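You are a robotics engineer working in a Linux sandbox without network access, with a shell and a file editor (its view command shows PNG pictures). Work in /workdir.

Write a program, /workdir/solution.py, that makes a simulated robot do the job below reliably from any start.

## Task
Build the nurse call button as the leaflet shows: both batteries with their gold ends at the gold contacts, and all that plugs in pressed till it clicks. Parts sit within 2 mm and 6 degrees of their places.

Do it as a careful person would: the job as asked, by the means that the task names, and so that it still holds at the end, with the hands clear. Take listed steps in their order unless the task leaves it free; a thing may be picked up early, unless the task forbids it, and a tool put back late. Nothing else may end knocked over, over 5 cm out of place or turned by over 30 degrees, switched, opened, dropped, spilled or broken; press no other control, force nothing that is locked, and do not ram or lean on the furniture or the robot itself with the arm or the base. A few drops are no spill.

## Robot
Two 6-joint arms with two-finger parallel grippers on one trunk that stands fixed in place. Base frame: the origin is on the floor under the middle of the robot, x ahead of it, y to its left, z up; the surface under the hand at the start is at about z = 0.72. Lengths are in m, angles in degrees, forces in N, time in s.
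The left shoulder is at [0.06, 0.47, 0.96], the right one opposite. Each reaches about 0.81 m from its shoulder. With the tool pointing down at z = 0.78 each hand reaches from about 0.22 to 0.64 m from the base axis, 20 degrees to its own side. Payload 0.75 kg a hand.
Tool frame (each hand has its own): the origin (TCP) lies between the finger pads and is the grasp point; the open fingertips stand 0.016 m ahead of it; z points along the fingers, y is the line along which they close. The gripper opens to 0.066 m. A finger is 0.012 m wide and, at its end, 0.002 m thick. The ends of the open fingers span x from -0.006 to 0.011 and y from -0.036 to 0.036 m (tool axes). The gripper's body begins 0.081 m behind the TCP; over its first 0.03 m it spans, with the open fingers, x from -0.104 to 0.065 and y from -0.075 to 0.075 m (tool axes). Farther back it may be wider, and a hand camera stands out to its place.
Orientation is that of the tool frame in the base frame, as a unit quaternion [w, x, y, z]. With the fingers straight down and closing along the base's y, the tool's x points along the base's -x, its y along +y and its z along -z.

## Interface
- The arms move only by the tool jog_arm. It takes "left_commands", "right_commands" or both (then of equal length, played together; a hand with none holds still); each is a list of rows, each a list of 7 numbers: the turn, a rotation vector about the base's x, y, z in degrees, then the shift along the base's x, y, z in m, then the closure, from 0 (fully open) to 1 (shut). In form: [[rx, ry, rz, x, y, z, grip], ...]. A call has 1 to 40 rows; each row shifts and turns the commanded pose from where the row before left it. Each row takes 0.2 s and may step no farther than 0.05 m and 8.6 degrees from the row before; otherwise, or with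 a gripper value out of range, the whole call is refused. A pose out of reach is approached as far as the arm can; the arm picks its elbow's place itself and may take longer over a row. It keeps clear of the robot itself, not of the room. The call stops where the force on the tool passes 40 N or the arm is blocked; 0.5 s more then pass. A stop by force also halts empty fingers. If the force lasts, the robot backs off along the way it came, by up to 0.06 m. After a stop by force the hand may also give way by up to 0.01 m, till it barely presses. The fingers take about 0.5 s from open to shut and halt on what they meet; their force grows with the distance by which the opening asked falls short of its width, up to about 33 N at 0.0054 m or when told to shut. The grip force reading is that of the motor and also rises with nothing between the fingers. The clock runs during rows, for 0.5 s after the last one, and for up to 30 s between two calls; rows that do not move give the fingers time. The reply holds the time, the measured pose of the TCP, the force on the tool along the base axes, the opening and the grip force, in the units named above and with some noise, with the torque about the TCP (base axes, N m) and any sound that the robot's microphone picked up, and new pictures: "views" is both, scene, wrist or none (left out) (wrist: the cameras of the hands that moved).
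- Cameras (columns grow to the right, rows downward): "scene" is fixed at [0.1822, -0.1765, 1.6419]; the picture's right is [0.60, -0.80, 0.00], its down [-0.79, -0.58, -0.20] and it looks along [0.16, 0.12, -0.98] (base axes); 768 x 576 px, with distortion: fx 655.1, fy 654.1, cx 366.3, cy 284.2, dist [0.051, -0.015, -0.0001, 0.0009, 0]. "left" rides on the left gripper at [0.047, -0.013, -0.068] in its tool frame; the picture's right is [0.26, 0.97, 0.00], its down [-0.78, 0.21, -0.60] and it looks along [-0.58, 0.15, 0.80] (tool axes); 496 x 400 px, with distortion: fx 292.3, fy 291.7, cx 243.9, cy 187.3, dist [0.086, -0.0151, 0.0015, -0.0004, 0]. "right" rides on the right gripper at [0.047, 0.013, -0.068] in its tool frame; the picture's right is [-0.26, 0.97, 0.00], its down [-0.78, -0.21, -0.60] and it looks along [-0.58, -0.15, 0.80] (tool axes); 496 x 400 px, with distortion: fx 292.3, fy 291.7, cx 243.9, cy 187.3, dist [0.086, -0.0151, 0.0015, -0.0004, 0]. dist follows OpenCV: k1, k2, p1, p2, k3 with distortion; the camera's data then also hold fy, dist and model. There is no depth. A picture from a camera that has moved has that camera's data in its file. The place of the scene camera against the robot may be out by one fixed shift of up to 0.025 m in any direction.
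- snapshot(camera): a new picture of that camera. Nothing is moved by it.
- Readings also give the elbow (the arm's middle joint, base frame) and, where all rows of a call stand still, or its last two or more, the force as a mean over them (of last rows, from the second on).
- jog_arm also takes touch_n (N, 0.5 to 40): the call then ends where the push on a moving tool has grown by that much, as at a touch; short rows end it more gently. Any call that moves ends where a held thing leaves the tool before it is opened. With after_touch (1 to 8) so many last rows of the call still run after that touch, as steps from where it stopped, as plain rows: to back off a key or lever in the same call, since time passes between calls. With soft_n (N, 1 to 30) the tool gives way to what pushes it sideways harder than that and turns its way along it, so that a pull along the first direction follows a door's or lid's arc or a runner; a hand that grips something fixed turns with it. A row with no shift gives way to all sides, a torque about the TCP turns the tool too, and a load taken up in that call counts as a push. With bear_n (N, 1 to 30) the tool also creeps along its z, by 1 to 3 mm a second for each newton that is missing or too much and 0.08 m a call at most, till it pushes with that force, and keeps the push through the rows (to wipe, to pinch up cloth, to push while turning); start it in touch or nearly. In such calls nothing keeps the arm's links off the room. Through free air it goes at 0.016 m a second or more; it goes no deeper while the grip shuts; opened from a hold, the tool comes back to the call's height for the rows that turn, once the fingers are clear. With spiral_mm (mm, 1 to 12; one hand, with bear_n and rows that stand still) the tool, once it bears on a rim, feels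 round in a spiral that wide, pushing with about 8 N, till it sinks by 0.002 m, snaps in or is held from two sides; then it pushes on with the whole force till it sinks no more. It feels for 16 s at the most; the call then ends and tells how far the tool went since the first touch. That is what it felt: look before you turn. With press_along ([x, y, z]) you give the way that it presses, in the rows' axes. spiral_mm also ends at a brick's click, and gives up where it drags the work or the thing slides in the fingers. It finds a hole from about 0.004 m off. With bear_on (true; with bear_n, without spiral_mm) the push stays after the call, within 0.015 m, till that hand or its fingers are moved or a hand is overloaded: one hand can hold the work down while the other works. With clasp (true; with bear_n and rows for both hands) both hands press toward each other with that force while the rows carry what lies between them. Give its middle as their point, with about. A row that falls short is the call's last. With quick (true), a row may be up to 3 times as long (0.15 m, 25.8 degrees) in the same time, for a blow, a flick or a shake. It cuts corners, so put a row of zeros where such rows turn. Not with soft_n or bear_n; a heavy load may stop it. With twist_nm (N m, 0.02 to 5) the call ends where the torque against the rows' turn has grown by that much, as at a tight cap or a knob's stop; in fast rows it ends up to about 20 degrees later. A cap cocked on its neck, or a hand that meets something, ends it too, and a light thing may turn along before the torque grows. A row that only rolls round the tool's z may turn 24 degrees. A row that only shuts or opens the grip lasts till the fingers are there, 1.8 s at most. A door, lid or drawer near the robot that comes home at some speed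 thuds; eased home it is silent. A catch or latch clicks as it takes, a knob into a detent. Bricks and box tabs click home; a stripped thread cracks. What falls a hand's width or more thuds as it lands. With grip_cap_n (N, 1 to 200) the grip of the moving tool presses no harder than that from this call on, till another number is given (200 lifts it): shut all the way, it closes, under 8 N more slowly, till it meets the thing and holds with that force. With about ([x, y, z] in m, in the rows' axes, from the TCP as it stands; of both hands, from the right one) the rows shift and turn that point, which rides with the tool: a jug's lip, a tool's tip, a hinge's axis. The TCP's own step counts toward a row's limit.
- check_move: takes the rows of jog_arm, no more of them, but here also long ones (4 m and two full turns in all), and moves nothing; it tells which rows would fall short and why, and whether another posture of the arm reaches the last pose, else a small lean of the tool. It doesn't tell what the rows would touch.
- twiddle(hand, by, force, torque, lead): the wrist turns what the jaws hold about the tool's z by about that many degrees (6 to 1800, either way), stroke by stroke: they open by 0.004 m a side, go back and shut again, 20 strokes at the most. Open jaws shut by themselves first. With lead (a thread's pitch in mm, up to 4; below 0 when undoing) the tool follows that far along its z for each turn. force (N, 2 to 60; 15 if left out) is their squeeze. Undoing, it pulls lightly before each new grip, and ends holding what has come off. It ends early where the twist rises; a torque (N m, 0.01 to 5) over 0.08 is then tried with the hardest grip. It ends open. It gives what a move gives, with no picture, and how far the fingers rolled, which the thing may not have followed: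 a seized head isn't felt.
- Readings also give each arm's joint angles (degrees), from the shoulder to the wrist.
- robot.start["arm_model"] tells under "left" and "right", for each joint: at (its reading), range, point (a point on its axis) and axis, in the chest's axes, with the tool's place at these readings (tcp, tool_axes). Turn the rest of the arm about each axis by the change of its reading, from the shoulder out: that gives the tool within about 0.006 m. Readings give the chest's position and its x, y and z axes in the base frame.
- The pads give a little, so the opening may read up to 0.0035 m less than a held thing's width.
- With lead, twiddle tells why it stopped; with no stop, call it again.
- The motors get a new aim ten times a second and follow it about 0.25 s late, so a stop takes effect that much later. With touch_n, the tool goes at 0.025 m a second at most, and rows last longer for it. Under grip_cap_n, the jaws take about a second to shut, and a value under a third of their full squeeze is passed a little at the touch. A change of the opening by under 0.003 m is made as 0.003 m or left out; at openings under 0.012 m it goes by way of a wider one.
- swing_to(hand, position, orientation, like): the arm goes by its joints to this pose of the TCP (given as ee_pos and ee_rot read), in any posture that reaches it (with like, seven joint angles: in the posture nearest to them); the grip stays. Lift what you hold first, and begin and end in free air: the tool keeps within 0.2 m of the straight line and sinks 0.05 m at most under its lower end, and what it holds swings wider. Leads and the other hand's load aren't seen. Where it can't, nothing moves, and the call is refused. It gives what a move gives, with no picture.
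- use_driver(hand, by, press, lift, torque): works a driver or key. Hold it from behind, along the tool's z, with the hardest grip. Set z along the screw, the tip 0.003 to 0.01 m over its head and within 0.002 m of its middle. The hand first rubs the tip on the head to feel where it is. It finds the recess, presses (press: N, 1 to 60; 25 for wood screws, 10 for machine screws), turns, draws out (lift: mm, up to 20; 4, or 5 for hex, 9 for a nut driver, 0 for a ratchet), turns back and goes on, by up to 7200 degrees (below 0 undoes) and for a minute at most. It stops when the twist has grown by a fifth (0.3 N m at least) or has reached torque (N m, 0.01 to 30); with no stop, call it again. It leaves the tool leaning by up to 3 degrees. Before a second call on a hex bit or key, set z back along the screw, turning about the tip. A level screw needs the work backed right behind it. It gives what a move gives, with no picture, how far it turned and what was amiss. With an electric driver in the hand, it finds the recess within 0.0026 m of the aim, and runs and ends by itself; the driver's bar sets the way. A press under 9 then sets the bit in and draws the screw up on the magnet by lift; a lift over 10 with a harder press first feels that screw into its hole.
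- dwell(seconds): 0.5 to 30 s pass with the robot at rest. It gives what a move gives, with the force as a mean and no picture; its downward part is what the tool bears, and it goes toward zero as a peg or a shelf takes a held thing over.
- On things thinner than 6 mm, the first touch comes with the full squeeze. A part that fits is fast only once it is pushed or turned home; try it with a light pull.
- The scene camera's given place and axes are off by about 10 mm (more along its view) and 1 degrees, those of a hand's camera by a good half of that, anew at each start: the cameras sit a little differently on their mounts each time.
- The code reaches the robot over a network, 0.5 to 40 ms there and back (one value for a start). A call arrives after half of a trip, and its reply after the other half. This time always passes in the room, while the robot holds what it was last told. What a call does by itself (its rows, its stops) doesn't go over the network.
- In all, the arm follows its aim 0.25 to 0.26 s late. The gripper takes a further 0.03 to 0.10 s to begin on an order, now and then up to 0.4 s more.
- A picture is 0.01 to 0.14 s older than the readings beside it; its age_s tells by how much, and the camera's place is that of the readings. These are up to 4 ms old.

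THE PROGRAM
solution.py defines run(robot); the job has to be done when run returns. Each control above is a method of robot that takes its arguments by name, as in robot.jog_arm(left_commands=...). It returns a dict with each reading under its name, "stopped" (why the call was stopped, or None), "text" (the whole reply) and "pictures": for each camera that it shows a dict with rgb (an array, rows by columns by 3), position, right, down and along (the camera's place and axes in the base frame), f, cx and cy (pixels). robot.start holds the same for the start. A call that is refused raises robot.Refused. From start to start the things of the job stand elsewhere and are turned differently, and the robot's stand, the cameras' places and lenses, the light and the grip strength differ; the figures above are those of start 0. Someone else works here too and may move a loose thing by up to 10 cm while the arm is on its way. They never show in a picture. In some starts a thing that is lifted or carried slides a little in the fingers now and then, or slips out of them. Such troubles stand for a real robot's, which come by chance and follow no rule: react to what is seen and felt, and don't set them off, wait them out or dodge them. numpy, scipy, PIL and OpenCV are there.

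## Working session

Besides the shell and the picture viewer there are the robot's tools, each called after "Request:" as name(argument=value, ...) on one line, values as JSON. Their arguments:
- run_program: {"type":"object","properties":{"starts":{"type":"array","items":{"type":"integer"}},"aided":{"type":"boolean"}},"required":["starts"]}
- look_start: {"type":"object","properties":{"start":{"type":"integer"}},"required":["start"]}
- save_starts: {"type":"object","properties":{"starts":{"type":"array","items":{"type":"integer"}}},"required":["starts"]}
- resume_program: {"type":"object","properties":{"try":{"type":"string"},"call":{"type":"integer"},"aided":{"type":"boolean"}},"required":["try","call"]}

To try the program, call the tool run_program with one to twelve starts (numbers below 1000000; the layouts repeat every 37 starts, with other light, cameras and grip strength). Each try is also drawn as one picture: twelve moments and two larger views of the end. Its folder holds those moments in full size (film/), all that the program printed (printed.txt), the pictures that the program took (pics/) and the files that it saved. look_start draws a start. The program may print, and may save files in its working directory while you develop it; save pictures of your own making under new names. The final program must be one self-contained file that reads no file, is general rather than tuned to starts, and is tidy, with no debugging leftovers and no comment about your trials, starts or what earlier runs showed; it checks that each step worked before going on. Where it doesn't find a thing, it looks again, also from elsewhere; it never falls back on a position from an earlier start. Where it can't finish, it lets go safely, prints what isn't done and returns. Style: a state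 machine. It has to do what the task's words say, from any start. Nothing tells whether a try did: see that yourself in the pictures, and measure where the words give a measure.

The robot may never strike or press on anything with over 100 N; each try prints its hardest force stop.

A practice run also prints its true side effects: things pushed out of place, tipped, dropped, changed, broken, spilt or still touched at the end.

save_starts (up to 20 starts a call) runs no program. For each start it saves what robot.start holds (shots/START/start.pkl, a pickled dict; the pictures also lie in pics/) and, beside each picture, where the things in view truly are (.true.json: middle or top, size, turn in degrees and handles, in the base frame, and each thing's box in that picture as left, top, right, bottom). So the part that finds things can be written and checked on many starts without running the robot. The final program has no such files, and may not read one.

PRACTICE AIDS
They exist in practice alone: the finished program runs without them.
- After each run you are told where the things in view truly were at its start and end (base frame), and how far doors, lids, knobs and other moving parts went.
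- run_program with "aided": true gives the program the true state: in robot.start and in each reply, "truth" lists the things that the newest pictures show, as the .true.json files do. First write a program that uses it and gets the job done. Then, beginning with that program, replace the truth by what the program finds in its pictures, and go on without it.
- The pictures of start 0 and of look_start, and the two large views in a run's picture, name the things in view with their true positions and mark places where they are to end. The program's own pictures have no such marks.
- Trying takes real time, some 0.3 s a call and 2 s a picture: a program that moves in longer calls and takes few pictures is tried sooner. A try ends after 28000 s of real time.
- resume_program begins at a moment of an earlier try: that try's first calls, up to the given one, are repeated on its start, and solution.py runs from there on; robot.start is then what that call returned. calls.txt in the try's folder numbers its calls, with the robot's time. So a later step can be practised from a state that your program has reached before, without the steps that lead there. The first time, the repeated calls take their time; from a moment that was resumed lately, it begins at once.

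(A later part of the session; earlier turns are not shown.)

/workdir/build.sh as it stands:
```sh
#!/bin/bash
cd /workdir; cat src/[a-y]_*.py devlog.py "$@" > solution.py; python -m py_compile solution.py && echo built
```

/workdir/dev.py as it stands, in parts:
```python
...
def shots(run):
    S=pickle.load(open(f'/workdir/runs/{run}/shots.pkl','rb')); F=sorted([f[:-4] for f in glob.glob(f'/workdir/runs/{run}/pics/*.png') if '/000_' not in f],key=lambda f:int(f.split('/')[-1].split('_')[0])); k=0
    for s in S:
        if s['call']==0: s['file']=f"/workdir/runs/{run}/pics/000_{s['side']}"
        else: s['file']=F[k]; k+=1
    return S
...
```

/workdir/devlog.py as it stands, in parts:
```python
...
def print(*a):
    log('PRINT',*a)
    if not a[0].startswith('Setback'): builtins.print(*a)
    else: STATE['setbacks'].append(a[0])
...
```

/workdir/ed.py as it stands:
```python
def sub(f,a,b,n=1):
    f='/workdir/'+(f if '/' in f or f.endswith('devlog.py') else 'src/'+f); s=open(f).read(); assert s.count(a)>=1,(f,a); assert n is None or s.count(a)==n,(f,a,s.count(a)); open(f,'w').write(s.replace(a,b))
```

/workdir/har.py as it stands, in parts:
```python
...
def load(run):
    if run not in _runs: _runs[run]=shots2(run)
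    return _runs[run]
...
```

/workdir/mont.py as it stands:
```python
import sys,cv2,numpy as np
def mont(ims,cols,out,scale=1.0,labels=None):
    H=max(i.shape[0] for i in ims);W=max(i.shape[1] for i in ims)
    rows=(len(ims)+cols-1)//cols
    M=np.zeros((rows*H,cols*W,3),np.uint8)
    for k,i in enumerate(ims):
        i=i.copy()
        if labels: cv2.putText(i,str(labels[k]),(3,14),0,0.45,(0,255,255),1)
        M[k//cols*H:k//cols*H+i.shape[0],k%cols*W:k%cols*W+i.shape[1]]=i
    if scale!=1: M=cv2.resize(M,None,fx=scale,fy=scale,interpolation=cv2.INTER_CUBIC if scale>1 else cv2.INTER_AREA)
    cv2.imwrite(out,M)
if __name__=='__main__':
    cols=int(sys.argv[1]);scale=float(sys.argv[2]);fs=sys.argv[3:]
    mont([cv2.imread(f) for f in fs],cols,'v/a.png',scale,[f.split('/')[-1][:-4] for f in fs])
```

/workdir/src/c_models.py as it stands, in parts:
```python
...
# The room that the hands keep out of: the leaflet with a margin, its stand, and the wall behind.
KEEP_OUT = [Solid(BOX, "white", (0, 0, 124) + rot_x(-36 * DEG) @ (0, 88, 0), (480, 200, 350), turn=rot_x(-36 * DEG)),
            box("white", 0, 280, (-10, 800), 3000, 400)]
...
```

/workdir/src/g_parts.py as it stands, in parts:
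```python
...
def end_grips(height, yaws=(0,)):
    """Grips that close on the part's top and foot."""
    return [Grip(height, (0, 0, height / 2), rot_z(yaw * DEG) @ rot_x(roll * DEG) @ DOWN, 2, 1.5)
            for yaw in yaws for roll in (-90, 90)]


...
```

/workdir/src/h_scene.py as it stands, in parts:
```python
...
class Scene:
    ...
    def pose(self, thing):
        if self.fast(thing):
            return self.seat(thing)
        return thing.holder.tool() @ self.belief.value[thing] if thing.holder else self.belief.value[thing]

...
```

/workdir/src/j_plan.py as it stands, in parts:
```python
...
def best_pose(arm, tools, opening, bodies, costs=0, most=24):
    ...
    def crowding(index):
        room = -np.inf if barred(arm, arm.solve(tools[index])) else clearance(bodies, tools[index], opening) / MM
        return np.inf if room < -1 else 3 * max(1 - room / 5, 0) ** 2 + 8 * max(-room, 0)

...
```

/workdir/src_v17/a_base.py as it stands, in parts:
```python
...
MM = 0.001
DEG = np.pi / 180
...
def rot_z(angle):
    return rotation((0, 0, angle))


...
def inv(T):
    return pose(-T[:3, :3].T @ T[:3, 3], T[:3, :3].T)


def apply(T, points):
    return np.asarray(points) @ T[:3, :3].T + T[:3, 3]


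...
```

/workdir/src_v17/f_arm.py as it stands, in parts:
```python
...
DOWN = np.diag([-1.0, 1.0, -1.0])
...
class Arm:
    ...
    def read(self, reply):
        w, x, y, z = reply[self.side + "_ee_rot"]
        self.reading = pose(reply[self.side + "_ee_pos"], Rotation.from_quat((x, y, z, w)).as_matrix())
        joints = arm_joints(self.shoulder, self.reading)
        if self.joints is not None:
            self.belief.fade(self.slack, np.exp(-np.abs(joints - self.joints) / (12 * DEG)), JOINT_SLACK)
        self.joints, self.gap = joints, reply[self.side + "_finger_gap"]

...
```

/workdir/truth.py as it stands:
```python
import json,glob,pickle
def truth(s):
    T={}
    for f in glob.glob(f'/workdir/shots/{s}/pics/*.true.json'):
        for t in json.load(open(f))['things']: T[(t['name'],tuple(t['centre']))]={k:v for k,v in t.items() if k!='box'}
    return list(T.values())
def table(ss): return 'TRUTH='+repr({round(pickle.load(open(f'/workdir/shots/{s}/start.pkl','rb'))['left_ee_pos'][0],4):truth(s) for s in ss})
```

```bash
cd /workdir && export OMP_NUM_THREADS=1 OPENBLAS_NUM_THREADS=1; (python t22.py 12 > /tmp/a.txt 2>&1 &) ; python t22.py 26; sleep 3; cat /tmp/a.txt; python - <<'E'
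from truth import truth
for s,n in ((12,'lamp'),(26,'lens')):
    for t in truth(s):
        if n in t['name'] or 'leaflet' in t['name'] or 'back' in t['name']: print(s,t)
E
```

```text
26 lens U [235.  99.   0.] base [ 0.61 -0.22  0.73] 147 options
   0 r w18 l15 [ 0 13  0]  room -7.0 -7.0 keep [-12.0, -27.0, -14.0] [ 27.  58.  59.  -8.  50. -61.]
   0 r w18 l15 [0 1 0]  room -5.9 -5.9 keep [18.0, 30.0, -22.0] [ 26.  57.  60.  -8.  49. 119.]
   5 r w18 l18 [0 0 1]  room -3.2 -1.8 work board [0.0, -15.0, 13.0] [18. 65. 45. 19. 66. 99.]
   6 r w18 l18 [ 0 12  2]  room -3.2 -1.8 work board [6.0, 15.0, 13.0] [ 18.  65.  44.  19.  67. -81.]
   14 r w18 l45 [ 0 12  1]  room -3.2 -1.7 work board [9.0, 15.0, 13.0] [  10.   66.   52.   51.   65. -105.]
12 lamp U [-247.   93.   -3.] base [0.55 0.21 0.73] 179 options
   0 l w13 l0 [ 0 12  0]  room -22.9 -22.9 keep [-17.0, 75.0, -75.0] [-28.  58.  57.   0.  65.  70.]
   0 l w13 l0 [0 0 0]  room -23.1 -23.1 keep [22.0, -75.0, -75.0] [ -27.   58.   58.   -0.   64. -109.]
   3 l w13 l36 [0 0 2]  room -4.9 -4.7 work board [-2.0, 13.0, 13.0] [-15.  57.  69. -43.  58. -72.]
   6 l w13 l36 [0 0 2]  room -4.9 -4.7 work board [-2.0, 13.0, 13.0] [-15.  57.  69. -43.  58. -72.]
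   7 l w13 l36 [ 0 12  1]  room -4.9 -4.6 keep [-2.0, 12.0, 16.0] [-15.  57.  69. -43.  58. 107.]
12 {'name': 'signal lamp', 'centre': [0.553, 0.212, 0.726], 'size': [0.013, 0.013, 0.014], 'yaw': 82.0, 'tilt': 90, 'foot_top_z': [0.717, 0.735]}
12 {'name': 'lamp lens', 'centre': [0.28, 0.034, 0.737], 'size': [0.018, 0.018, 0.017], 'yaw': 32.0, 'tilt': 0, 'foot_top_z': [0.729, 0.746]}
12 {'name': 'call unit back', 'centre': [0.46, -0.035, 0.739], 'size': [0.17, 0.058, 0.02], 'yaw': -90.0, 'tilt': 0, 'foot_top_z': [0.729, 0.749]}
12 {'name': 'call button leaflet', 'centre': [0.645, -0.035, 0.853], 'size': [0.42, 0.193, 0.265], 'yaw': -90.0, 'tilt': 0, 'foot_top_z': [0.72, 0.985]}
26 {'name': 'lamp lens', 'centre': [0.609, -0.22, 0.729], 'size': [0.018, 0.018, 0.017], 'yaw': -88.0, 'tilt': 90, 'foot_top_z': [0.718, 0.739]}
26 {'name': 'call unit back', 'centre': [0.51, 0.015, 0.739], 'size': [0.17, 0.058, 0.02], 'yaw': -90.0, 'tilt': 0, 'foot_top_z': [0.729, 0.749]}
26 {'name': 'call button leaflet', 'centre': [0.698, 0.03, 0.853], 'size': [0.42, 0.193, 0.265], 'yaw': -89.0, 'tilt': 0, 'foot_top_z': [0.72, 0.985]}
```

```bash
cd /workdir && cat devlog.py sm.py; grep -h -i "leaflet" runs/016_*/log.txt | head -20
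```

```text
# ======== development only
import pickle,time,traceback,copy
np.set_printoptions(precision=1,suppress=True,linewidth=200)
LOG=open('log.txt','w'); SHOTS=[]; IDS=[]; STATE={'calls':0,'clock':0,'truth':{},'t0':time.time(),'setbacks':[]}
NAMES={'circuit board':'circuit board','round buzzer':'buzzer','signal lamp':'lamp','radio module':'radio','push switch':'switch','battery cell':'battery','call unit cover':'cover','lamp lens':'lens','round call key':'key','call unit back':'back','call button leaflet':'leaflet'}
def log(*a): builtins.print("%4.0f"%STATE["clock"],*a,file=LOG,flush=True)
import builtins
def print(*a):
    log('PRINT',*a)
    if not a[0].startswith('Setback'): builtins.print(*a)
    else: STATE['setbacks'].append(a[0])
def g6(A,B):
    g=gap(A,B); return f'{g[:3]/MM} {g[3:]/DEG}'
_call=Rig.call
def call(self,control,**k):
    r=_call(self,control,**k); STATE['calls']+=1; STATE['clock']=r.get('clock',STATE['clock']); STATE['reply']=r
    if r.get('stopped') or r.get('heard') or 'out of reach' in r.get('text',''): log('   #%d'%STATE['calls'],r.get('stopped'),r.get('heard'),[l[:200] for l in r['text'].split('\n') if 'out of reach' in l])
    T=r.get('truth') or []
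    for n in {t['name'] for t in T}: STATE['truth'][NAMES.get(n,n)]=[{k:v for k,v in t.items() if k!='box'} for t in T if t['name']==n]
    return r
Rig.call=call
def vs_truth(sc,part,T=None):
    tr=STATE['truth']; T=sc.pose(part) if T is None else T; c=apply(inv(sc.pose(sc.back)),apply(T,part.centre)); M=inv(sc.pose(sc.back))@T
    s='U%s tilt %.0f yaw %.0f'%(c/MM,tilt(M)/DEG,np.arctan2(M[1,0],M[0,0])/DEG)
    if part.name in tr and 'back' in tr:
        b=tr['back'][0]; U=pose((*b['centre'][:2],.729),rot_z(b['yaw']*DEG)); t=min(tr[part.name],key=lambda t:norm(apply(inv(U),t['centre'])-c))
        s+=' | err %s tilt %s yaw %.0f'%((c-apply(inv(U),t['centre']))/MM,t['tilt'],(t['yaw']-b['yaw']+180)%360-180)
    return s
def snap(sc): return dict(poses={i:sc.pose(t) for i,t in enumerate(sc.things) if t.known},seated=[i for i,t in enumerate(sc.things) if t.seated])
_view=Scene.view
def view(self,arm,picture=None):
    v=_view(self,arm,picture); v.n=len(SHOTS); SHOTS.append(dict(call=STATE['calls'] if picture is None else 0,side=arm.side,gap=arm.gap,joints=arm.joints,camera=v.camera,tool=arm.tool(),fits=[],purple=arm.purple,truth=dict(STATE['truth']),**snap(self))); return v
Scene.view=view
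_cal=Scene.calibrate
def cal(self,view):
    g=_cal(self,view); log('   fingers',view.arm.side,g); return g
Scene.calibrate=cal
_track=Scene.track
def track(self,view,thing,*a,**k):
    T=self.pose(thing); f=_track(self,view,thing,*a,**k); s=SHOTS[view.n]
    s.update(camera=view.camera,tool=view.arm.tool(),**snap(self)); s['fits'].append((self.things.index(thing),f.good,f.support))
    if f.expected: log('   v%d %s'%(view.n,thing.name),'ok' if f.good else 'BAD','%d/%d s%.1f'%(f.found,f.expected,f.surprise),g6(f.frame,T))
    return f
Scene.track=track
_identify=identify
def identify(scene,part,views,spot):
    t=time.process_time(); g=_identify(scene,part,views,spot)
    IDS.append(dict(part=scene.things.index(part),views=[(v.n,v.local) for v in views],spot=spot,truth=dict(STATE['truth']),merit=g and g.merit,pose=g and g.pose,**snap(scene)))
    log('    id%d'%(len(IDS)-1),part.name,[v.n for v in views],'none' if g is None else 'merit %.2f odd %.2f sure %d %s'%(g.merit,g.oddness,g.sure,vs_truth(scene,part,g.pose)),'%.1fs'%(time.process_time()-t)); return g
_settle=Arm.settle
def settle(self,T,*a,**k):
    e0=apply(T,FINGERTIP)-apply(self.tool(),FINGERTIP); c=STATE['calls']; m=_settle(self,T,*a,**k); log('   settle',e0/MM,'->',m/MM,gap(T,self.tool())[3:]/DEG,STATE['calls']-c); return m
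Arm.settle=settle
_press=Arm.press
def press(self,T,forces,done):
    it=iter(forces)
    def d(h):
        log('     push',next(it,None),g6(self.tool()@pose(FINGERTIP),T@pose(FINGERTIP)),'F',np.array(STATE['reply'][self.side+'_force']),'gap %.1f'%(self.gap/MM)); return h and done(h)
    h=_press(self,T,forces,d); d([]); return h
Arm.press=press
def story(pl):
    if not pl.steps: return '--'
    o=[]
    for k in range(len(pl.steps)):
        tb,h,p=pl.steps[k]
        if tb.choice[h,p] is None: o.append('held'); continue
        arm,g,T,play=pl.step(k); a=norm(rotvec(play))/DEG
        o.append((arm.side[0]+'w%.0f:'%(g.width/MM) if k%2==0 else '>')+'%d'%round(lean(T@g.tool@play)/DEG)+('~%d'%round(a) if a>1 else '')+('t%d'%round(tilt(T)/DEG) if k%2 and tilt(T)>2*DEG else '')+' '*(k%2))
    return ''.join(o)+'cost %.1f'%pl.cost
_plan=Plan.__init__
def plan_(self,*a):
    t=time.process_time(); _plan(self,*a); log('   plan',story(self),'%.1fs'%(time.process_time()-t))
Plan.__init__=plan_
def wrap(name):
    f=getattr(Job,name)
    def g(self):
        p=self.part; log('==' if name in('next_part','finish') else '-',name,p and p.name,self.arm.side,'#%d'%STATE['calls'],'cpu %.0f'%time.process_time(),vs_truth(self.scene,p) if p and p.known and name in('decide','deliver') else '',np.array(self.offset())/(MM,MM,DEG,DEG) if name=='decide' else '',g6(self.scene.belief.value[p]@self.grip.tool@pose(FINGERTIP),pose(FINGERTIP)) if p and p.holder else ''); return f(self)
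    setattr(Job,name,g)
for n in 'get_ready find_board survey next_part search examine decide plan pick deliver put_away set_down approach straighten inspect insert press check recover finish'.split(): wrap(n)
def dump():
    pickle.dump((SHOTS,IDS),open('shots.pkl','wb')); m='calls %d pics %d real %.0f cpu %.0f setbacks %d'%(STATE['calls'],len(SHOTS),time.time()-STATE['t0'],time.process_time(),len(STATE['setbacks'])); log(m); builtins.print(m)
def run(robot):
    try: Job(robot).run()
    except Exception: log(traceback.format_exc()); builtins.print('CRASH',traceback.format_exc()[-300:])
    dump()
import sys,re
# compact summary of a run
for run in sys.argv[1:]:
    print('=====',run); L=open(f'runs/{run}/log.txt').read().split('\n'); line=''; push=[]
    for l in L:
        m=re.match(r'\s*(\d+) (-|==) (\w+) (circuit board|\w+) (\w+) #(\d+)',l)
        if push and 'push' not in l and '#' not in l[:12]: line+=' ['+' '.join(push)+']'; push=[]
        if m:
            st=m[3]
            if st=='next_part':
                if line: print(line)
                line=''
            elif not line: line=f'{m[1]}s #{m[6]} {m[4]}: {st[:4]}'
            elif st in('pick','press'): line+=f' {st}({m[5][0]})'
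            elif st not in('decide','plan','deliver','approach','recover'): line+=' '+st[:4]
        elif 'push' in l and re.match(r'\s*\d+\s+push',l):
            v=re.findall(r'-?\d+\.\d*',l); push.append('%.1f'%float(v[2]))
        elif 'snap' in l[:30]: push.append('*')
        elif 'stopped' in l[:25] or 'out of reach' in l: push.append('STOP:'+l[8:70].strip())
        elif 'PRINT' in l: line+=' <<'+l.split('PRINT')[1].replace('Setback: ','').strip().replace('the ','')[:44]+'>>'
        elif 'Error' in l or 'calls ' in l: line+=' '+l
    print(line)
```

```bash
cd /workdir && cat dev.py; cat > t32.py <<'E'
exec(open('dev.py').read())
import glob
for f in sorted(glob.glob('runs/01[2-6]_*/shots.pkl')):
    try: S,I=pickle.load(open(f,'rb'))
    except Exception: continue
    s=[s for s in S if 'leaflet' in s['truth'] and 'back' in s['truth'] and 1 in s['poses']]
    if len(s)<12: continue
    s=s[11]; b=s['truth']['back'][0]; U=pose((*b['centre'][:2],.729),rot_z(b['yaw']*DEG)); t=s['truth']['leaflet'][0]
    print(f[5:16],(apply(inv(U),t['centre'])/MM).round(),t['yaw']-b['yaw'],((inv(s['poses'][0])@s['poses'][1])[:3,3]/MM).round(),end=' | ')
E
python t32.py
```

```text
import glob,json,pickle,sys,time,os
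for f in sorted(glob.glob('/workdir/src/[a-y]_*.py')): exec(compile(open(f).read(),f,'exec'))
from mont import mont
import kin
np.set_printoptions(precision=2,suppress=True,linewidth=170)
def draw(view,targets,others,s=1,box_=None,allpts=False):
    im=view.rgb[...,::-1]; im=(255*(im/max(np.percentile(im,99.7),1)).clip(0,1)**.7).astype(np.uint8)
    x0,y0,x1,y1=box_ or (0,0,view.width,view.height)
    im=cv2.resize(im[y0:y1,x0:x1],None,fx=s,fy=s,interpolation=cv2.INTER_CUBIC)
    def put(p,c):
        for q in p:
            q=(q-(x0,y0)+.5)*s-.5; cv2.circle(im,(int(q[0]*16),int(q[1]*16)),12 if s>1.5 else 8,c,-1,cv2.LINE_AA,4)
    if allpts:
        for solids,T in targets:
            for so in solids:
                p,_=outline(so,apply(inv(T),view.camera[:3,3]),allpts*MM); put(view.project(apply(T@so.frame,p*so.half)),(0,255,255))
        return im
    e=Edges(view,targets,others,3)
    if len(e.points):
        p=e.pixels; o,g=e.search(view,2); ok=(abs(o)<1.2)&(g>.15)
        put(p[ok],(0,255,0)); put(p[~ok],(0,0,255))
    return im

info=lambda a,b: np.linalg.inv(spread(a,b))
def around(view,T,w):
    u,v=np.clip(view.project(T[:3,3]).astype(int),w,(view.width-w,view.height-w)); return (u-w,v-w,u+w,v+w)
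np.set_printoptions(threshold=200)
def picture(f):
    p=json.load(open(f+'.json')); p['rgb']=cv2.imread(f+'.png')[...,::-1]; return p
def shots(run):
    S=pickle.load(open(f'/workdir/runs/{run}/shots.pkl','rb')); F=sorted([f[:-4] for f in glob.glob(f'/workdir/runs/{run}/pics/*.png') if '/000_' not in f],key=lambda f:int(f.split('/')[-1].split('_')[0])); k=0
    for s in S:
        if s['call']==0: s['file']=f"/workdir/runs/{run}/pics/000_{s['side']}"
        else: s['file']=F[k]; k+=1
    return S
def shot(s):
    v=View(picture(s['file'])); v.camera=s['camera']; v.fingers=(finger_solids(s['gap']),s['tool']); v.hide([v.fingers]); return v
def gam(v,box_=None,s=1): return draw(v,[],[],s,box_,allpts=1)
def rectify(v,U,x0,x1,y0,y1,s,z=0):
    X,Y=np.meshgrid(np.arange(x0,x1,1/s),np.arange(y1,y0,-1/s)); P=apply(U,np.stack([X,Y,0*X+z],-1)*MM); px=v.project(P)
    im=v.sample(px)*(v.shows(px,0)&((P-v.camera[:3,3])@v.camera[:3,2]>0))[...,None]; im=(255*(im[...,::-1]/np.percentile(v.rgb,99.5)).clip(0,1)**.7).astype(np.uint8).copy()
    st=50 if s<3 else 10
    for x in range(int(np.ceil(x0/st))*st,x1,st): cv2.line(im,(int((x-x0)*s),0),(int((x-x0)*s),6),(0,255,255)); cv2.putText(im,str(x),(int((x-x0)*s)-12,17),0,.35,(0,255,255))
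    for y in range(int(np.ceil(y0/st))*st,y1,st): cv2.line(im,(0,int((y1-y)*s)),(6,int((y1-y)*s)),(0,255,255)); cv2.putText(im,str(y),(8,int((y1-y)*s)+4),0,.35,(0,255,255))
    return im
012_start7/ [  0. 185. 124.] 0.0 [  0. 187.   0.] | 013_start1/ [  0. 185. 124.] 0.0 [  0. 187.   0.] | 013_start15 [  0. 185. 124.] 0.0 [  2. 187.   0.] | 013_start26 [-15. 188. 124.] 1.0 [-12. 187.   0.] | 013_start29 [  0. 185. 124.] 0.0 [  2. 187.   0.] | 013_start33 [  0. 185. 124.] 0.0 [  0. 187.  -0.] | 014_start0/ [  0. 185. 124.] 0.0 [ -2. 187.   0.] | 014_start10 [ 27. 192. 124.] 0.0 [ 26. 187.   0.] | 014_start4/ [  0. 185. 124.] 0.0 [ -2. 187.   0.] | 015_start11 [  0. 185. 124.] 0.0 [  0. 187.   0.] | 015_start15 [  0. 185. 124.] 0.0 [  2. 187.   0.] | 015_start20 [ -6. 192. 124.] 0.0 [ -4. 187.   0.] | 015_start25 [  6. 187. 124.] 0.0 [  4. 187.   0.] | 015_start26 [-15. 188. 124.] 1.0 [-12. 187.   0.] | 015_start30 [ 18. 189. 124.] -1.0 [ 20. 187.  -0.] | 015_start32 [-41. 189. 124.] 0.0 [-38. 187.  -0.] | 015_start33 [  0. 185. 124.] 0.0 [  0. 187.  -0.] | 015_start6/ [  0. 185. 124.] 0.0 [  2. 187.   0.] | 015_start7/ [  0. 185. 124.] 0.0 [  0. 187.   0.] | 016_start1/ [  0. 185. 124.] 0.0 [  2. 187.   0.] | 016_start11 [  0. 185. 124.] 0.0 [  0. 187.   0.] | 016_start15 [  0. 185. 124.] 0.0 [  2. 187.   0.] | 016_start20 [ -6. 192. 124.] 0.0 [ -4. 187.   0.] | 016_start25 [  6. 187. 124.] 0.0 [  4. 187.   0.] | 016_start26 [-15. 188. 124.] 1.0 [-12. 187.   0.] | 016_start29 [  0. 185. 124.] 0.0 [  0. 187.   0.] | 016_start30 [ 18. 189. 124.] -1.0 [ 20. 187.   0.] | 016_start32 [-41. 189. 124.] 0.0 [-38. 187.   0.] | 016_start33 [  0. 185. 124.] 0.0 [  0. 187.   0.] | 016_start6/ [  0. 185. 124.] 0.0 [  2. 187.   0.] | 016_start7/ [  0. 185. 124.] 0.0 [  0. 187.   0.] |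 
```

```bash
cd /workdir && export OMP_NUM_THREADS=1 OPENBLAS_NUM_THREADS=1; sed -i 's/(480, 200, 350)/(442, 200, 350)/' src/c_models.py; (python t22.py 12 > /tmp/a.txt 2>&1; python t2.py 12 >> /tmp/a.txt) & python t22.py 26; python t2.py 26; wait; cat /tmp/a.txt
```

```text
26 radi l27>27 8 | swit l18>18t4 6 | cove l27>27l18>18 8 | lens* r15>0t90r45>21~24l9>9 18 10s
12 lamp U [-247.   93.   -3.] base [0.55 0.21 0.73] 179 options
   0 l w13 l0 [ 0 12  0]  room -21.6 -21.6 keep [-30.0, 75.0, -75.0] [-28.  58.  57.   0.  65.  70.]
   0 l w13 l0 [0 0 0]  room -11.0 -11.0 keep [22.0, -75.0, -97.0] [ -27.   58.   58.   -0.   64. -109.]
   3 l w14 l15 [0 5 2]  room -1.7 0.2 keep [14.0, 24.0, -11.0] [-30.  49.  78.   9.  39. 152.]
   7 l w14 l30 [ 0 16  1]  room -1.8 -0.5 work board [10.0, -16.0, 8.0] [-32.  45.  91.  37.  20. -56.]
   14 l w14 l45 [ 0 15  1]  room -2.2 -2.1 work board [10.0, -16.0, 8.0] [ -34.   45.  101.  113.   20. -133.]
12 lamp* -- (5s) | radi r18>14t4 8 12s
```

```bash
cd /workdir && export OMP_NUM_THREADS=1 OPENBLAS_NUM_THREADS=1; sed -i 's/(442, 200, 350)/(432, 200, 350)/' src/c_models.py; python t2.py 12; ./build.sh
```

```text
12 lamp* -- (4s) | radi r18>14t4 8 11s
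built
```

```bash
cd /workdir && export OMP_NUM_THREADS=1 OPENBLAS_NUM_THREADS=1; python t22.py 12; ls shots/12 shots/12/pics 2>/dev/null; python - <<'E'
import json,glob,cv2
for f in glob.glob('/workdir/shots/12/**/*.true.json',recursive=True):
    for t in json.load(open(f)) if isinstance(json.load(open(f)),list) else json.load(open(f))['things']:
        if 'signal' in t['name']: print(f,t)
E
```

```text
12 lamp U [-247.   93.   -3.] base [0.55 0.21 0.73] 179 options
   0 l w13 l0 [ 0 12  0]  room -20.1 -20.1 keep [-30.0, 75.0, -75.0] [-28.  58.  57.   0.  65.  70.]
   0 l w13 l0 [0 0 0]  room -6.0 -6.0 keep [22.0, -75.0, -97.0] [ -27.   58.   58.   -0.   64. -109.]
   3 l w14 l15 [0 5 2]  room -1.7 0.4 work board [-3.0, 14.0, 11.0] [-30.  49.  78.   9.  39. 152.]
   7 l w14 l30 [ 0 16  1]  room -1.8 -0.5 work board [10.0, -16.0, 8.0] [-32.  45.  91.  37.  20. -56.]
   14 l w14 l45 [ 0 15  1]  room -2.2 -2.1 work board [10.0, -16.0, 8.0] [ -34.   45.  101.  113.   20. -133.]
shots/12:
pics
start.pkl

shots/12/pics:
000_left.json
000_left.png
000_left.true.json
000_right.json
000_right.png
000_right.true.json
000_scene.json
000_scene.png
000_scene.true.json
/workdir/shots/12/pics/000_scene.true.json {'name': 'signal lamp', 'centre': [0.553, 0.212, 0.726], 'size': [0.013, 0.013, 0.014], 'yaw': 82.0, 'tilt': 90, 'foot_top_z': [0.717, 0.735], 'box': [219, 351, 227, 358]}
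/workdir/shots/12/pics/000_right.true.json {'name': 'signal lamp', 'centre': [0.553, 0.212, 0.726], 'size': [0.013, 0.013, 0.014], 'yaw': 82.0, 'tilt': 90, 'foot_top_z': [0.717, 0.735]}
/workdir/shots/12/pics/000_left.true.json {'name': 'signal lamp', 'centre': [0.553, 0.212, 0.726], 'size': [0.013, 0.013, 0.014], 'yaw': 82.0, 'tilt': 90, 'foot_top_z': [0.717, 0.735], 'box': [261, 195, 274, 205]}
```

```bash
cd /workdir && export OMP_NUM_THREADS=1 OPENBLAS_NUM_THREADS=1; python - <<'E'
from ed import sub
sub('src/j_plan.py','np.inf if room < -1 else','np.inf if room < -2.5 else')
sub('src/g_parts.py','''@ DOWN, 2, 1.5)
            for yaw in yaws for roll in (-90, 90)]''','''@ DOWN, depth, cost)
            for yaw in yaws for roll in (-90, 90) for depth, cost in ((2, 1.5), (0.5, 5))]''')
E
python t2.py 12 & python t2.py 25 33; wait; ./build.sh
```

```text
25 radi* -- (5s) | batt r41>36r0>30t30 19 13s
12 lamp* l15>0t90l27>39~24l9>9 33 (6s) | radi r18>14t4 8 13s
33 circ l9>9r0>0 8 (9s) | radi* -- 15s
built
```

Request:
run_program(starts=[1,7,11,12,15,25,26,29,32,33], aided=true)

```text
start 1: the program ran to its end; ended at 1375 s after 414 calls; force stops 0; side effects: none; picture: runs/029_start1/film.png
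truly, at the start (base frame, m): circuit board middle [0.545, 0.05, 0.741], turned -90.0 degrees; signal lamp middle [0.454, 0.066, 0.736], turned -160.0 degrees; round buzzer middle [0.449, -0.115, 0.735], turned -100.0 degrees; push switch middle [0.418, 0.032, 0.736], turned 164.0 degrees; radio module middle [0.318, -0.11, 0.731], turned 90.0 degrees; battery cell middle [0.491, -0.331, 0.736], turned 62.0 degrees; battery cell middle [0.341, -0.381, 0.736], turned -133.0 degrees; call unit cover middle [0.39, -0.135, 0.742], turned -90.0 degrees; round call key middle [0.418, -0.295, 0.737], turned 139.0 degrees; lamp lens middle [0.332, -0.181, 0.737], turned 65.0 degrees; purple work board middle [0.46, -0.135, 0.728], turned -90.0 degrees; call unit back middle [0.51, -0.135, 0.739], turned -90.0 degrees
truly, at the end (base frame, m): circuit board middle [0.51, -0.107, 0.743], turned -90.0 degrees; signal lamp middle [0.509, -0.071, 0.748], turned 155.0 degrees; round buzzer middle [0.509, -0.096, 0.748], turned -73.0 degrees; push switch middle [0.418, 0.032, 0.736], turned 164.0 degrees; radio module middle [0.441, -0.242, 0.735], turned 121.0 degrees; battery cell middle [0.491, -0.331, 0.736], turned 62.0 degrees; battery cell middle [0.341, -0.381, 0.736], turned -133.0 degrees; call unit cover middle [0.396, -0.149, 0.742], turned -89.0 degrees; round call key middle [0.418, -0.295, 0.737], turned 139.0 degrees
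Not done: radio, switch, battery, battery, cover, lens, key not fitted.
calls 414 pics 140 real 2076 cpu 577 setbacks 19

start 7: the program ran to its end; ended at 1377 s after 859 calls; force stops 1, the hardest at 40 N; side effects: none; picture: runs/029_start7/film.png
truly, at the start (base frame, m): circuit board middle [0.595, 0.2, 0.741], turned -90.0 degrees; signal lamp middle [0.388, 0.337, 0.726], turned -130.0 degrees; round buzzer middle [0.492, 0.127, 0.735], turned -124.0 degrees; push switch middle [0.505, 0.169, 0.736], turned 130.0 degrees; radio module middle [0.361, 0.253, 0.726], turned 12.0 degrees; battery cell middle [0.532, -0.12, 0.736], turned -138.0 degrees; battery cell middle [0.385, -0.215, 0.736], turned 15.0 degrees; call unit cover middle [0.44, 0.015, 0.742], turned -90.0 degrees; round call key middle [0.566, -0.223, 0.737], turned 75.0 degrees; lamp lens middle [0.377, 0.044, 0.737], turned 95.0 degrees; purple work board middle [0.51, 0.015, 0.728], turned -90.0 degrees; call unit back middle [0.56, 0.015, 0.739], turned -90.0 degrees; call button leaflet middle [0.745, 0.015, 0.853], turned -90.0 degrees
truly, at the end (base frame, m): circuit board middle [0.56, 0.045, 0.743], turned -90.0 degrees; signal lamp middle [0.562, 0.116, 0.736], turned 80.0 degrees; radio module middle [0.499, 0.239, 0.735], turned 60.0 degrees; battery cell middle [0.531, -0.119, 0.736], turned -137.0 degrees; battery cell middle [0.384, -0.215, 0.736], turned 15.0 degrees; call unit cover middle [0.44, 0.015, 0.742], turned -90.0 degrees; round call key middle [0.566, -0.223, 0.737], turned 75.0 degrees; lamp lens middle [0.377, 0.044, 0.737], turned 95.0 degrees
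Not done: radio, switch, battery, battery, cover, lens, key not fitted.
calls 859 pics 169 real 2254 cpu 236 setbacks 12

start 11: the program ran to its end; ended at 2229 s after 1248 calls; force stops 1, the hardest at 43 N; side effects: none; picture: runs/029_start11/film.png
truly, at the start (base frame, m): circuit board middle [0.545, 0.15, 0.741], turned -90.0 degrees; signal lamp middle [0.316, 0.045, 0.726], turned -93.0 degrees; round buzzer middle [0.445, -0.026, 0.735], turned 92.0 degrees; push switch middle [0.468, 0.125, 0.736], turned 116.0 degrees; radio module middle [0.487, 0.222, 0.735], turned -113.0 degrees; battery cell middle [0.516, -0.17, 0.736], turned 150.0 degrees; battery cell middle [0.559, -0.262, 0.736], turned 2.0 degrees; call unit cover middle [0.39, -0.035, 0.742], turned -90.0 degrees; round call key middle [0.451, -0.185, 0.737], turned 21.0 degrees; lamp lens middle [0.325, -0.371, 0.729], turned 177.0 degrees; purple work board middle [0.46, -0.035, 0.728], turned -90.0 degrees; call unit back middle [0.51, -0.035, 0.739], turned -90.0 degrees; call button leaflet middle [0.695, -0.035, 0.853], turned -90.0 degrees
truly, at the end (base frame, m): circuit board middle [0.509, -0.007, 0.743], turned -90.0 degrees; push switch middle [0.509, -0.024, 0.748], turned -179.0 degrees; call unit cover middle [0.509, -0.036, 0.748], turned -90.0 degrees; round call key middle [0.509, -0.024, 0.764], turned -139.0 degrees; lamp lens middle [0.509, 0.028, 0.764], turned -78.0 degrees
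The call button is built.
calls 1248 pics 264 real 2828 cpu 411 setbacks 13

start 12: the program ran to its end; ended at 1577 s after 876 calls; force stops 0; side effects: none; picture: runs/029_start12/film.png
truly, at the start (base frame, m): circuit board middle [0.495, 0.15, 0.741], turned -90.0 degrees; signal lamp middle [0.553, 0.212, 0.726], turned 82.0 degrees; round buzzer middle [0.358, 0.033, 0.735], turned 93.0 degrees; push switch middle [0.438, 0.109, 0.736], turned -88.0 degrees; radio module middle [0.524, -0.048, 0.735], turned -40.0 degrees; battery cell middle [0.285, -0.239, 0.736], turned -76.0 degrees; battery cell middle [0.287, -0.082, 0.736], turned 156.0 degrees; call unit cover middle [0.364, -0.268, 0.742], turned -99.0 degrees; round call key middle [0.289, -0.176, 0.737], turned -85.0 degrees; lamp lens middle [0.28, 0.034, 0.737], turned 32.0 degrees; purple work board middle [0.41, -0.035, 0.728], turned -90.0 degrees; call unit back middle [0.46, -0.035, 0.739], turned -90.0 degrees; call button leaflet middle [0.645, -0.035, 0.853], turned -90.0 degrees
truly, at the end (base frame, m): circuit board middle [0.448, -0.006, 0.745], turned -88.0 degrees; push switch middle [0.449, -0.023, 0.75], turned 92.0 degrees; radio module middle [0.445, -0.047, 0.75], turned -86.0 degrees; call unit cover middle [0.45, -0.036, 0.75], turned -88.0 degrees; round call key middle [0.45, -0.024, 0.766], turned 10.0 degrees; lamp lens middle [0.449, 0.028, 0.767], turned -69.0 degrees
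The call button is built.
calls 876 pics 209 real 2234 cpu 316 setbacks 8

start 15: the program ran to its end; ended at 1263 s after 716 calls; force stops 0; side effects: none; picture: runs/029_start15/film.png
truly, at the start (base frame, m): circuit board middle [0.545, 0.25, 0.741], turned -90.0 degrees; signal lamp middle [0.316, 0.315, 0.727], turned -130.0 degrees; round buzzer middle [0.441, 0.211, 0.735], turned -23.0 degrees; push switch middle [0.503, 0.232, 0.736], turned 39.0 degrees; radio module middle [0.374, 0.143, 0.735], turned 10.0 degrees; battery cell middle [0.549, -0.066, 0.736], turned 44.0 degrees; battery cell middle [0.475, -0.154, 0.736], turned 92.0 degrees; call unit cover middle [0.408, -0.08, 0.742], turned 82.0 degrees; round call key middle [0.334, -0.215, 0.737], turned 121.0 degrees; lamp lens middle [0.305, 0.155, 0.73], turned -69.0 degrees; purple work board middle [0.46, 0.065, 0.728], turned -90.0 degrees; call unit back middle [0.51, 0.065, 0.739], turned -90.0 degrees; call button leaflet middle [0.695, 0.065, 0.853], turned -90.0 degrees
truly, at the end (base frame, m): call unit cover middle [0.509, 0.066, 0.748], turned -90.0 degrees; round call key middle [0.509, 0.078, 0.764], turned -154.0 degrees; lamp lens middle [0.509, 0.13, 0.764], turned 159.0 degrees
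The call button is built.
calls 716 pics 152 real 1868 cpu 231 setbacks 3

start 25: the program ran to its end; ended at 1768 s after 926 calls; force stops 0; side effects: none; picture: runs/029_start25/film.png
truly, at the start (base frame, m): circuit board middle [0.385, 0.173, 0.741], turned -45.0 degrees; signal lamp middle [0.288, 0.056, 0.736], turned 139.0 degrees; round buzzer middle [0.338, 0.044, 0.735], turned 126.0 degrees; push switch middle [0.411, 0.015, 0.736], turned 81.0 degrees; radio module middle [0.293, -0.06, 0.726], turned -89.0 degrees; battery cell middle [0.681, -0.135, 0.736], turned 168.0 degrees; battery cell middle [0.545, -0.124, 0.736], turned -94.0 degrees; call unit cover middle [0.407, -0.067, 0.742], turned -45.0 degrees; round call key middle [0.443, -0.211, 0.733], turned 3.0 degrees; lamp lens middle [0.565, -0.296, 0.737], turned -146.0 degrees; purple work board middle [0.456, -0.018, 0.728], turned -45.0 degrees; call unit back middle [0.491, 0.018, 0.739], turned -45.0 degrees; call button leaflet middle [0.628, 0.146, 0.853], turned -45.0 degrees
truly, at the end (base frame, m): circuit board middle [0.296, 0.046, 0.733], turned -44.0 degrees; signal lamp middle [0.27, 0.07, 0.738], turned -155.0 degrees; round buzzer middle [0.288, 0.054, 0.737], turned -7.0 degrees; push switch middle [0.406, 0.016, 0.736], turned 77.0 degrees; radio module middle [0.293, -0.06, 0.726], turned -89.0 degrees; battery cell middle [0.681, -0.134, 0.736], turned 168.0 degrees; battery cell middle [0.544, -0.123, 0.736], turned -94.0 degrees; call unit cover middle [0.441, -0.099, 0.742], turned -44.0 degrees; round call key middle [0.441, -0.212, 0.732], turned 7.0 degrees; lamp lens middle [0.565, -0.296, 0.737], turned -146.0 degrees
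Not done: lamp, radio, switch, battery, battery, cover, lens, key not fitted.
calls 926 pics 197 real 2641 cpu 495 setbacks 15

start 26: the program ran to its end; ended at 1698 s after 894 calls; force stops 2, the hardest at 47 N; side effects: none; picture: runs/029_start26/film.png
truly, at the start (base frame, m): circuit board middle [0.545, 0.2, 0.741], turned -90.0 degrees; signal lamp middle [0.351, 0.313, 0.727], turned 134.0 degrees; round buzzer middle [0.455, 0.047, 0.735], turned 83.0 degrees; push switch middle [0.421, 0.165, 0.736], turned 83.0 degrees; radio module middle [0.343, 0.133, 0.735], turned 121.0 degrees; battery cell middle [0.537, -0.13, 0.737], turned 116.0 degrees; battery cell middle [0.526, -0.217, 0.736], turned 14.0 degrees; call unit cover middle [0.387, -0.083, 0.742], turned 75.0 degrees; round call key middle [0.315, -0.219, 0.733], turned -51.0 degrees; lamp lens middle [0.609, -0.22, 0.729], turned -88.0 degrees; purple work board middle [0.46, 0.015, 0.728], turned -90.0 degrees; call unit back middle [0.51, 0.015, 0.739], turned -90.0 degrees; call button leaflet middle [0.698, 0.03, 0.853], turned -89.0 degrees
truly, at the end (base frame, m): call unit cover middle [0.511, 0.015, 0.748], turned -91.0 degrees; round call key middle [0.511, 0.027, 0.764], turned 81.0 degrees; lamp lens middle [0.511, 0.079, 0.764], turned -100.0 degrees
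The call button is built.
calls 894 pics 200 real 2374 cpu 324 setbacks 6

start 29: the program ran to its end; ended at 1214 s after 602 calls; force stops 0; side effects: none; picture: runs/029_start29/film.png
truly, at the start (base frame, m): circuit board middle [0.545, 0.2, 0.741], turned -90.0 degrees; signal lamp middle [0.354, 0.28, 0.736], turned 123.0 degrees; round buzzer middle [0.491, 0.138, 0.735], turned -57.0 degrees; push switch middle [0.49, 0.195, 0.736], turned -87.0 degrees; radio module middle [0.312, 0.028, 0.726], turned 66.0 degrees; battery cell middle [0.373, -0.218, 0.736], turned 163.0 degrees; battery cell middle [0.523, -0.234, 0.736], turned -149.0 degrees; call unit cover middle [0.388, 0.062, 0.742], turned -96.0 degrees; round call key middle [0.35, -0.154, 0.737], turned -177.0 degrees; lamp lens middle [0.441, -0.206, 0.737], turned -54.0 degrees; purple work board middle [0.46, 0.015, 0.728], turned -90.0 degrees; call unit back middle [0.51, 0.015, 0.739], turned -90.0 degrees; call button leaflet middle [0.695, 0.015, 0.853], turned -90.0 degrees
truly, at the end (base frame, m): circuit board middle [0.509, 0.043, 0.743], turned -90.0 degrees; push switch middle [0.509, 0.026, 0.749], turned 89.0 degrees; radio module middle [0.504, 0.003, 0.748], turned 91.0 degrees; call unit cover middle [0.509, 0.014, 0.748], turned -90.0 degrees; round call key middle [0.509, 0.026, 0.764], turned 19.0 degrees; lamp lens middle [0.509, 0.078, 0.764], turned 67.0 degrees
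The call button is built.
calls 602 pics 143 real 1880 cpu 281 setbacks 4

start 32: the program ran to its end; ended at 1269 s after 546 calls; force stops 0; side effects: none; picture: runs/029_start32/film.png
truly, at the start (base frame, m): circuit board middle [0.595, 0.15, 0.741], turned -90.0 degrees; signal lamp middle [0.572, 0.075, 0.736], turned 155.0 degrees; round buzzer middle [0.504, 0.126, 0.735], turned 98.0 degrees; push switch middle [0.51, 0.155, 0.736], turned -90.0 degrees; radio module middle [0.355, 0.136, 0.726], turned 1.0 degrees; battery cell middle [0.56, -0.212, 0.736], turned 48.0 degrees; battery cell middle [0.502, -0.237, 0.736], turned 139.0 degrees; call unit cover middle [0.427, -0.02, 0.742], turned -60.0 degrees; round call key middle [0.365, -0.305, 0.733], turned -108.0 degrees; lamp lens middle [0.399, -0.144, 0.737], turned -146.0 degrees; purple work board middle [0.51, -0.035, 0.728], turned -90.0 degrees; call unit back middle [0.56, -0.035, 0.739], turned -90.0 degrees
truly, at the end (base frame, m): circuit board middle [0.554, -0.004, 0.743], turned -98.0 degrees; signal lamp middle [0.559, 0.031, 0.748], turned -105.0 degrees; round buzzer middle [0.556, 0.007, 0.748], turned -176.0 degrees; push switch middle [0.51, 0.155, 0.736], turned -90.0 degrees; battery cell middle [0.561, -0.213, 0.736], turned 48.0 degrees; battery cell middle [0.503, -0.236, 0.736], turned 139.0 degrees; call unit cover middle [0.427, -0.02, 0.742], turned -60.0 degrees; round call key middle [0.364, -0.305, 0.733], turned -108.0 degrees; lamp lens middle [0.399, -0.144, 0.737], turned -146.0 degrees
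Not done: circuit board, radio, switch, battery, battery, cover, lens, key not fitted.
calls 546 pics 136 real 1896 cpu 287 setbacks 20

start 33: the program ran to its end; ended at 1037 s after 577 calls; force stops 0; side effects: none; picture: runs/029_start33/film.png
truly, at the start (base frame, m): circuit board middle [0.495, 0.05, 0.741], turned -90.0 degrees; signal lamp middle [0.478, -0.023, 0.736], turned -140.0 degrees; round buzzer middle [0.402, -0.061, 0.735], turned 54.0 degrees; push switch middle [0.431, 0.007, 0.736], turned -13.0 degrees; radio module middle [0.267, 0.039, 0.726], turned -52.0 degrees; battery cell middle [0.456, -0.322, 0.736], turned -1.0 degrees; battery cell middle [0.418, -0.378, 0.736], turned -161.0 degrees; call unit cover middle [0.34, -0.135, 0.742], turned -90.0 degrees; round call key middle [0.264, -0.092, 0.733], turned -79.0 degrees; lamp lens middle [0.435, -0.273, 0.737], turned 154.0 degrees; call unit back middle [0.46, -0.135, 0.739], turned -90.0 degrees; purple work board middle [0.41, -0.135, 0.728], turned -90.0 degrees; call button leaflet middle [0.645, -0.135, 0.853], turned -90.0 degrees
truly, at the end (base frame, m): push switch middle [0.459, -0.124, 0.748], turned 180.0 degrees; radio module middle [0.454, -0.147, 0.747], turned 90.0 degrees; call unit cover middle [0.459, -0.136, 0.748], turned -90.0 degrees; round call key middle [0.459, -0.124, 0.764], turned -33.0 degrees; lamp lens middle [0.459, -0.072, 0.764], turned -87.0 degrees; purple work board middle [0.41, -0.136, 0.728], turned -90.0 degrees; call unit back middle [0.459, -0.136, 0.739], turned -90.0 degrees
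The call button is built.
calls 577 pics 134 real 1664 cpu 217 setbacks 0
```

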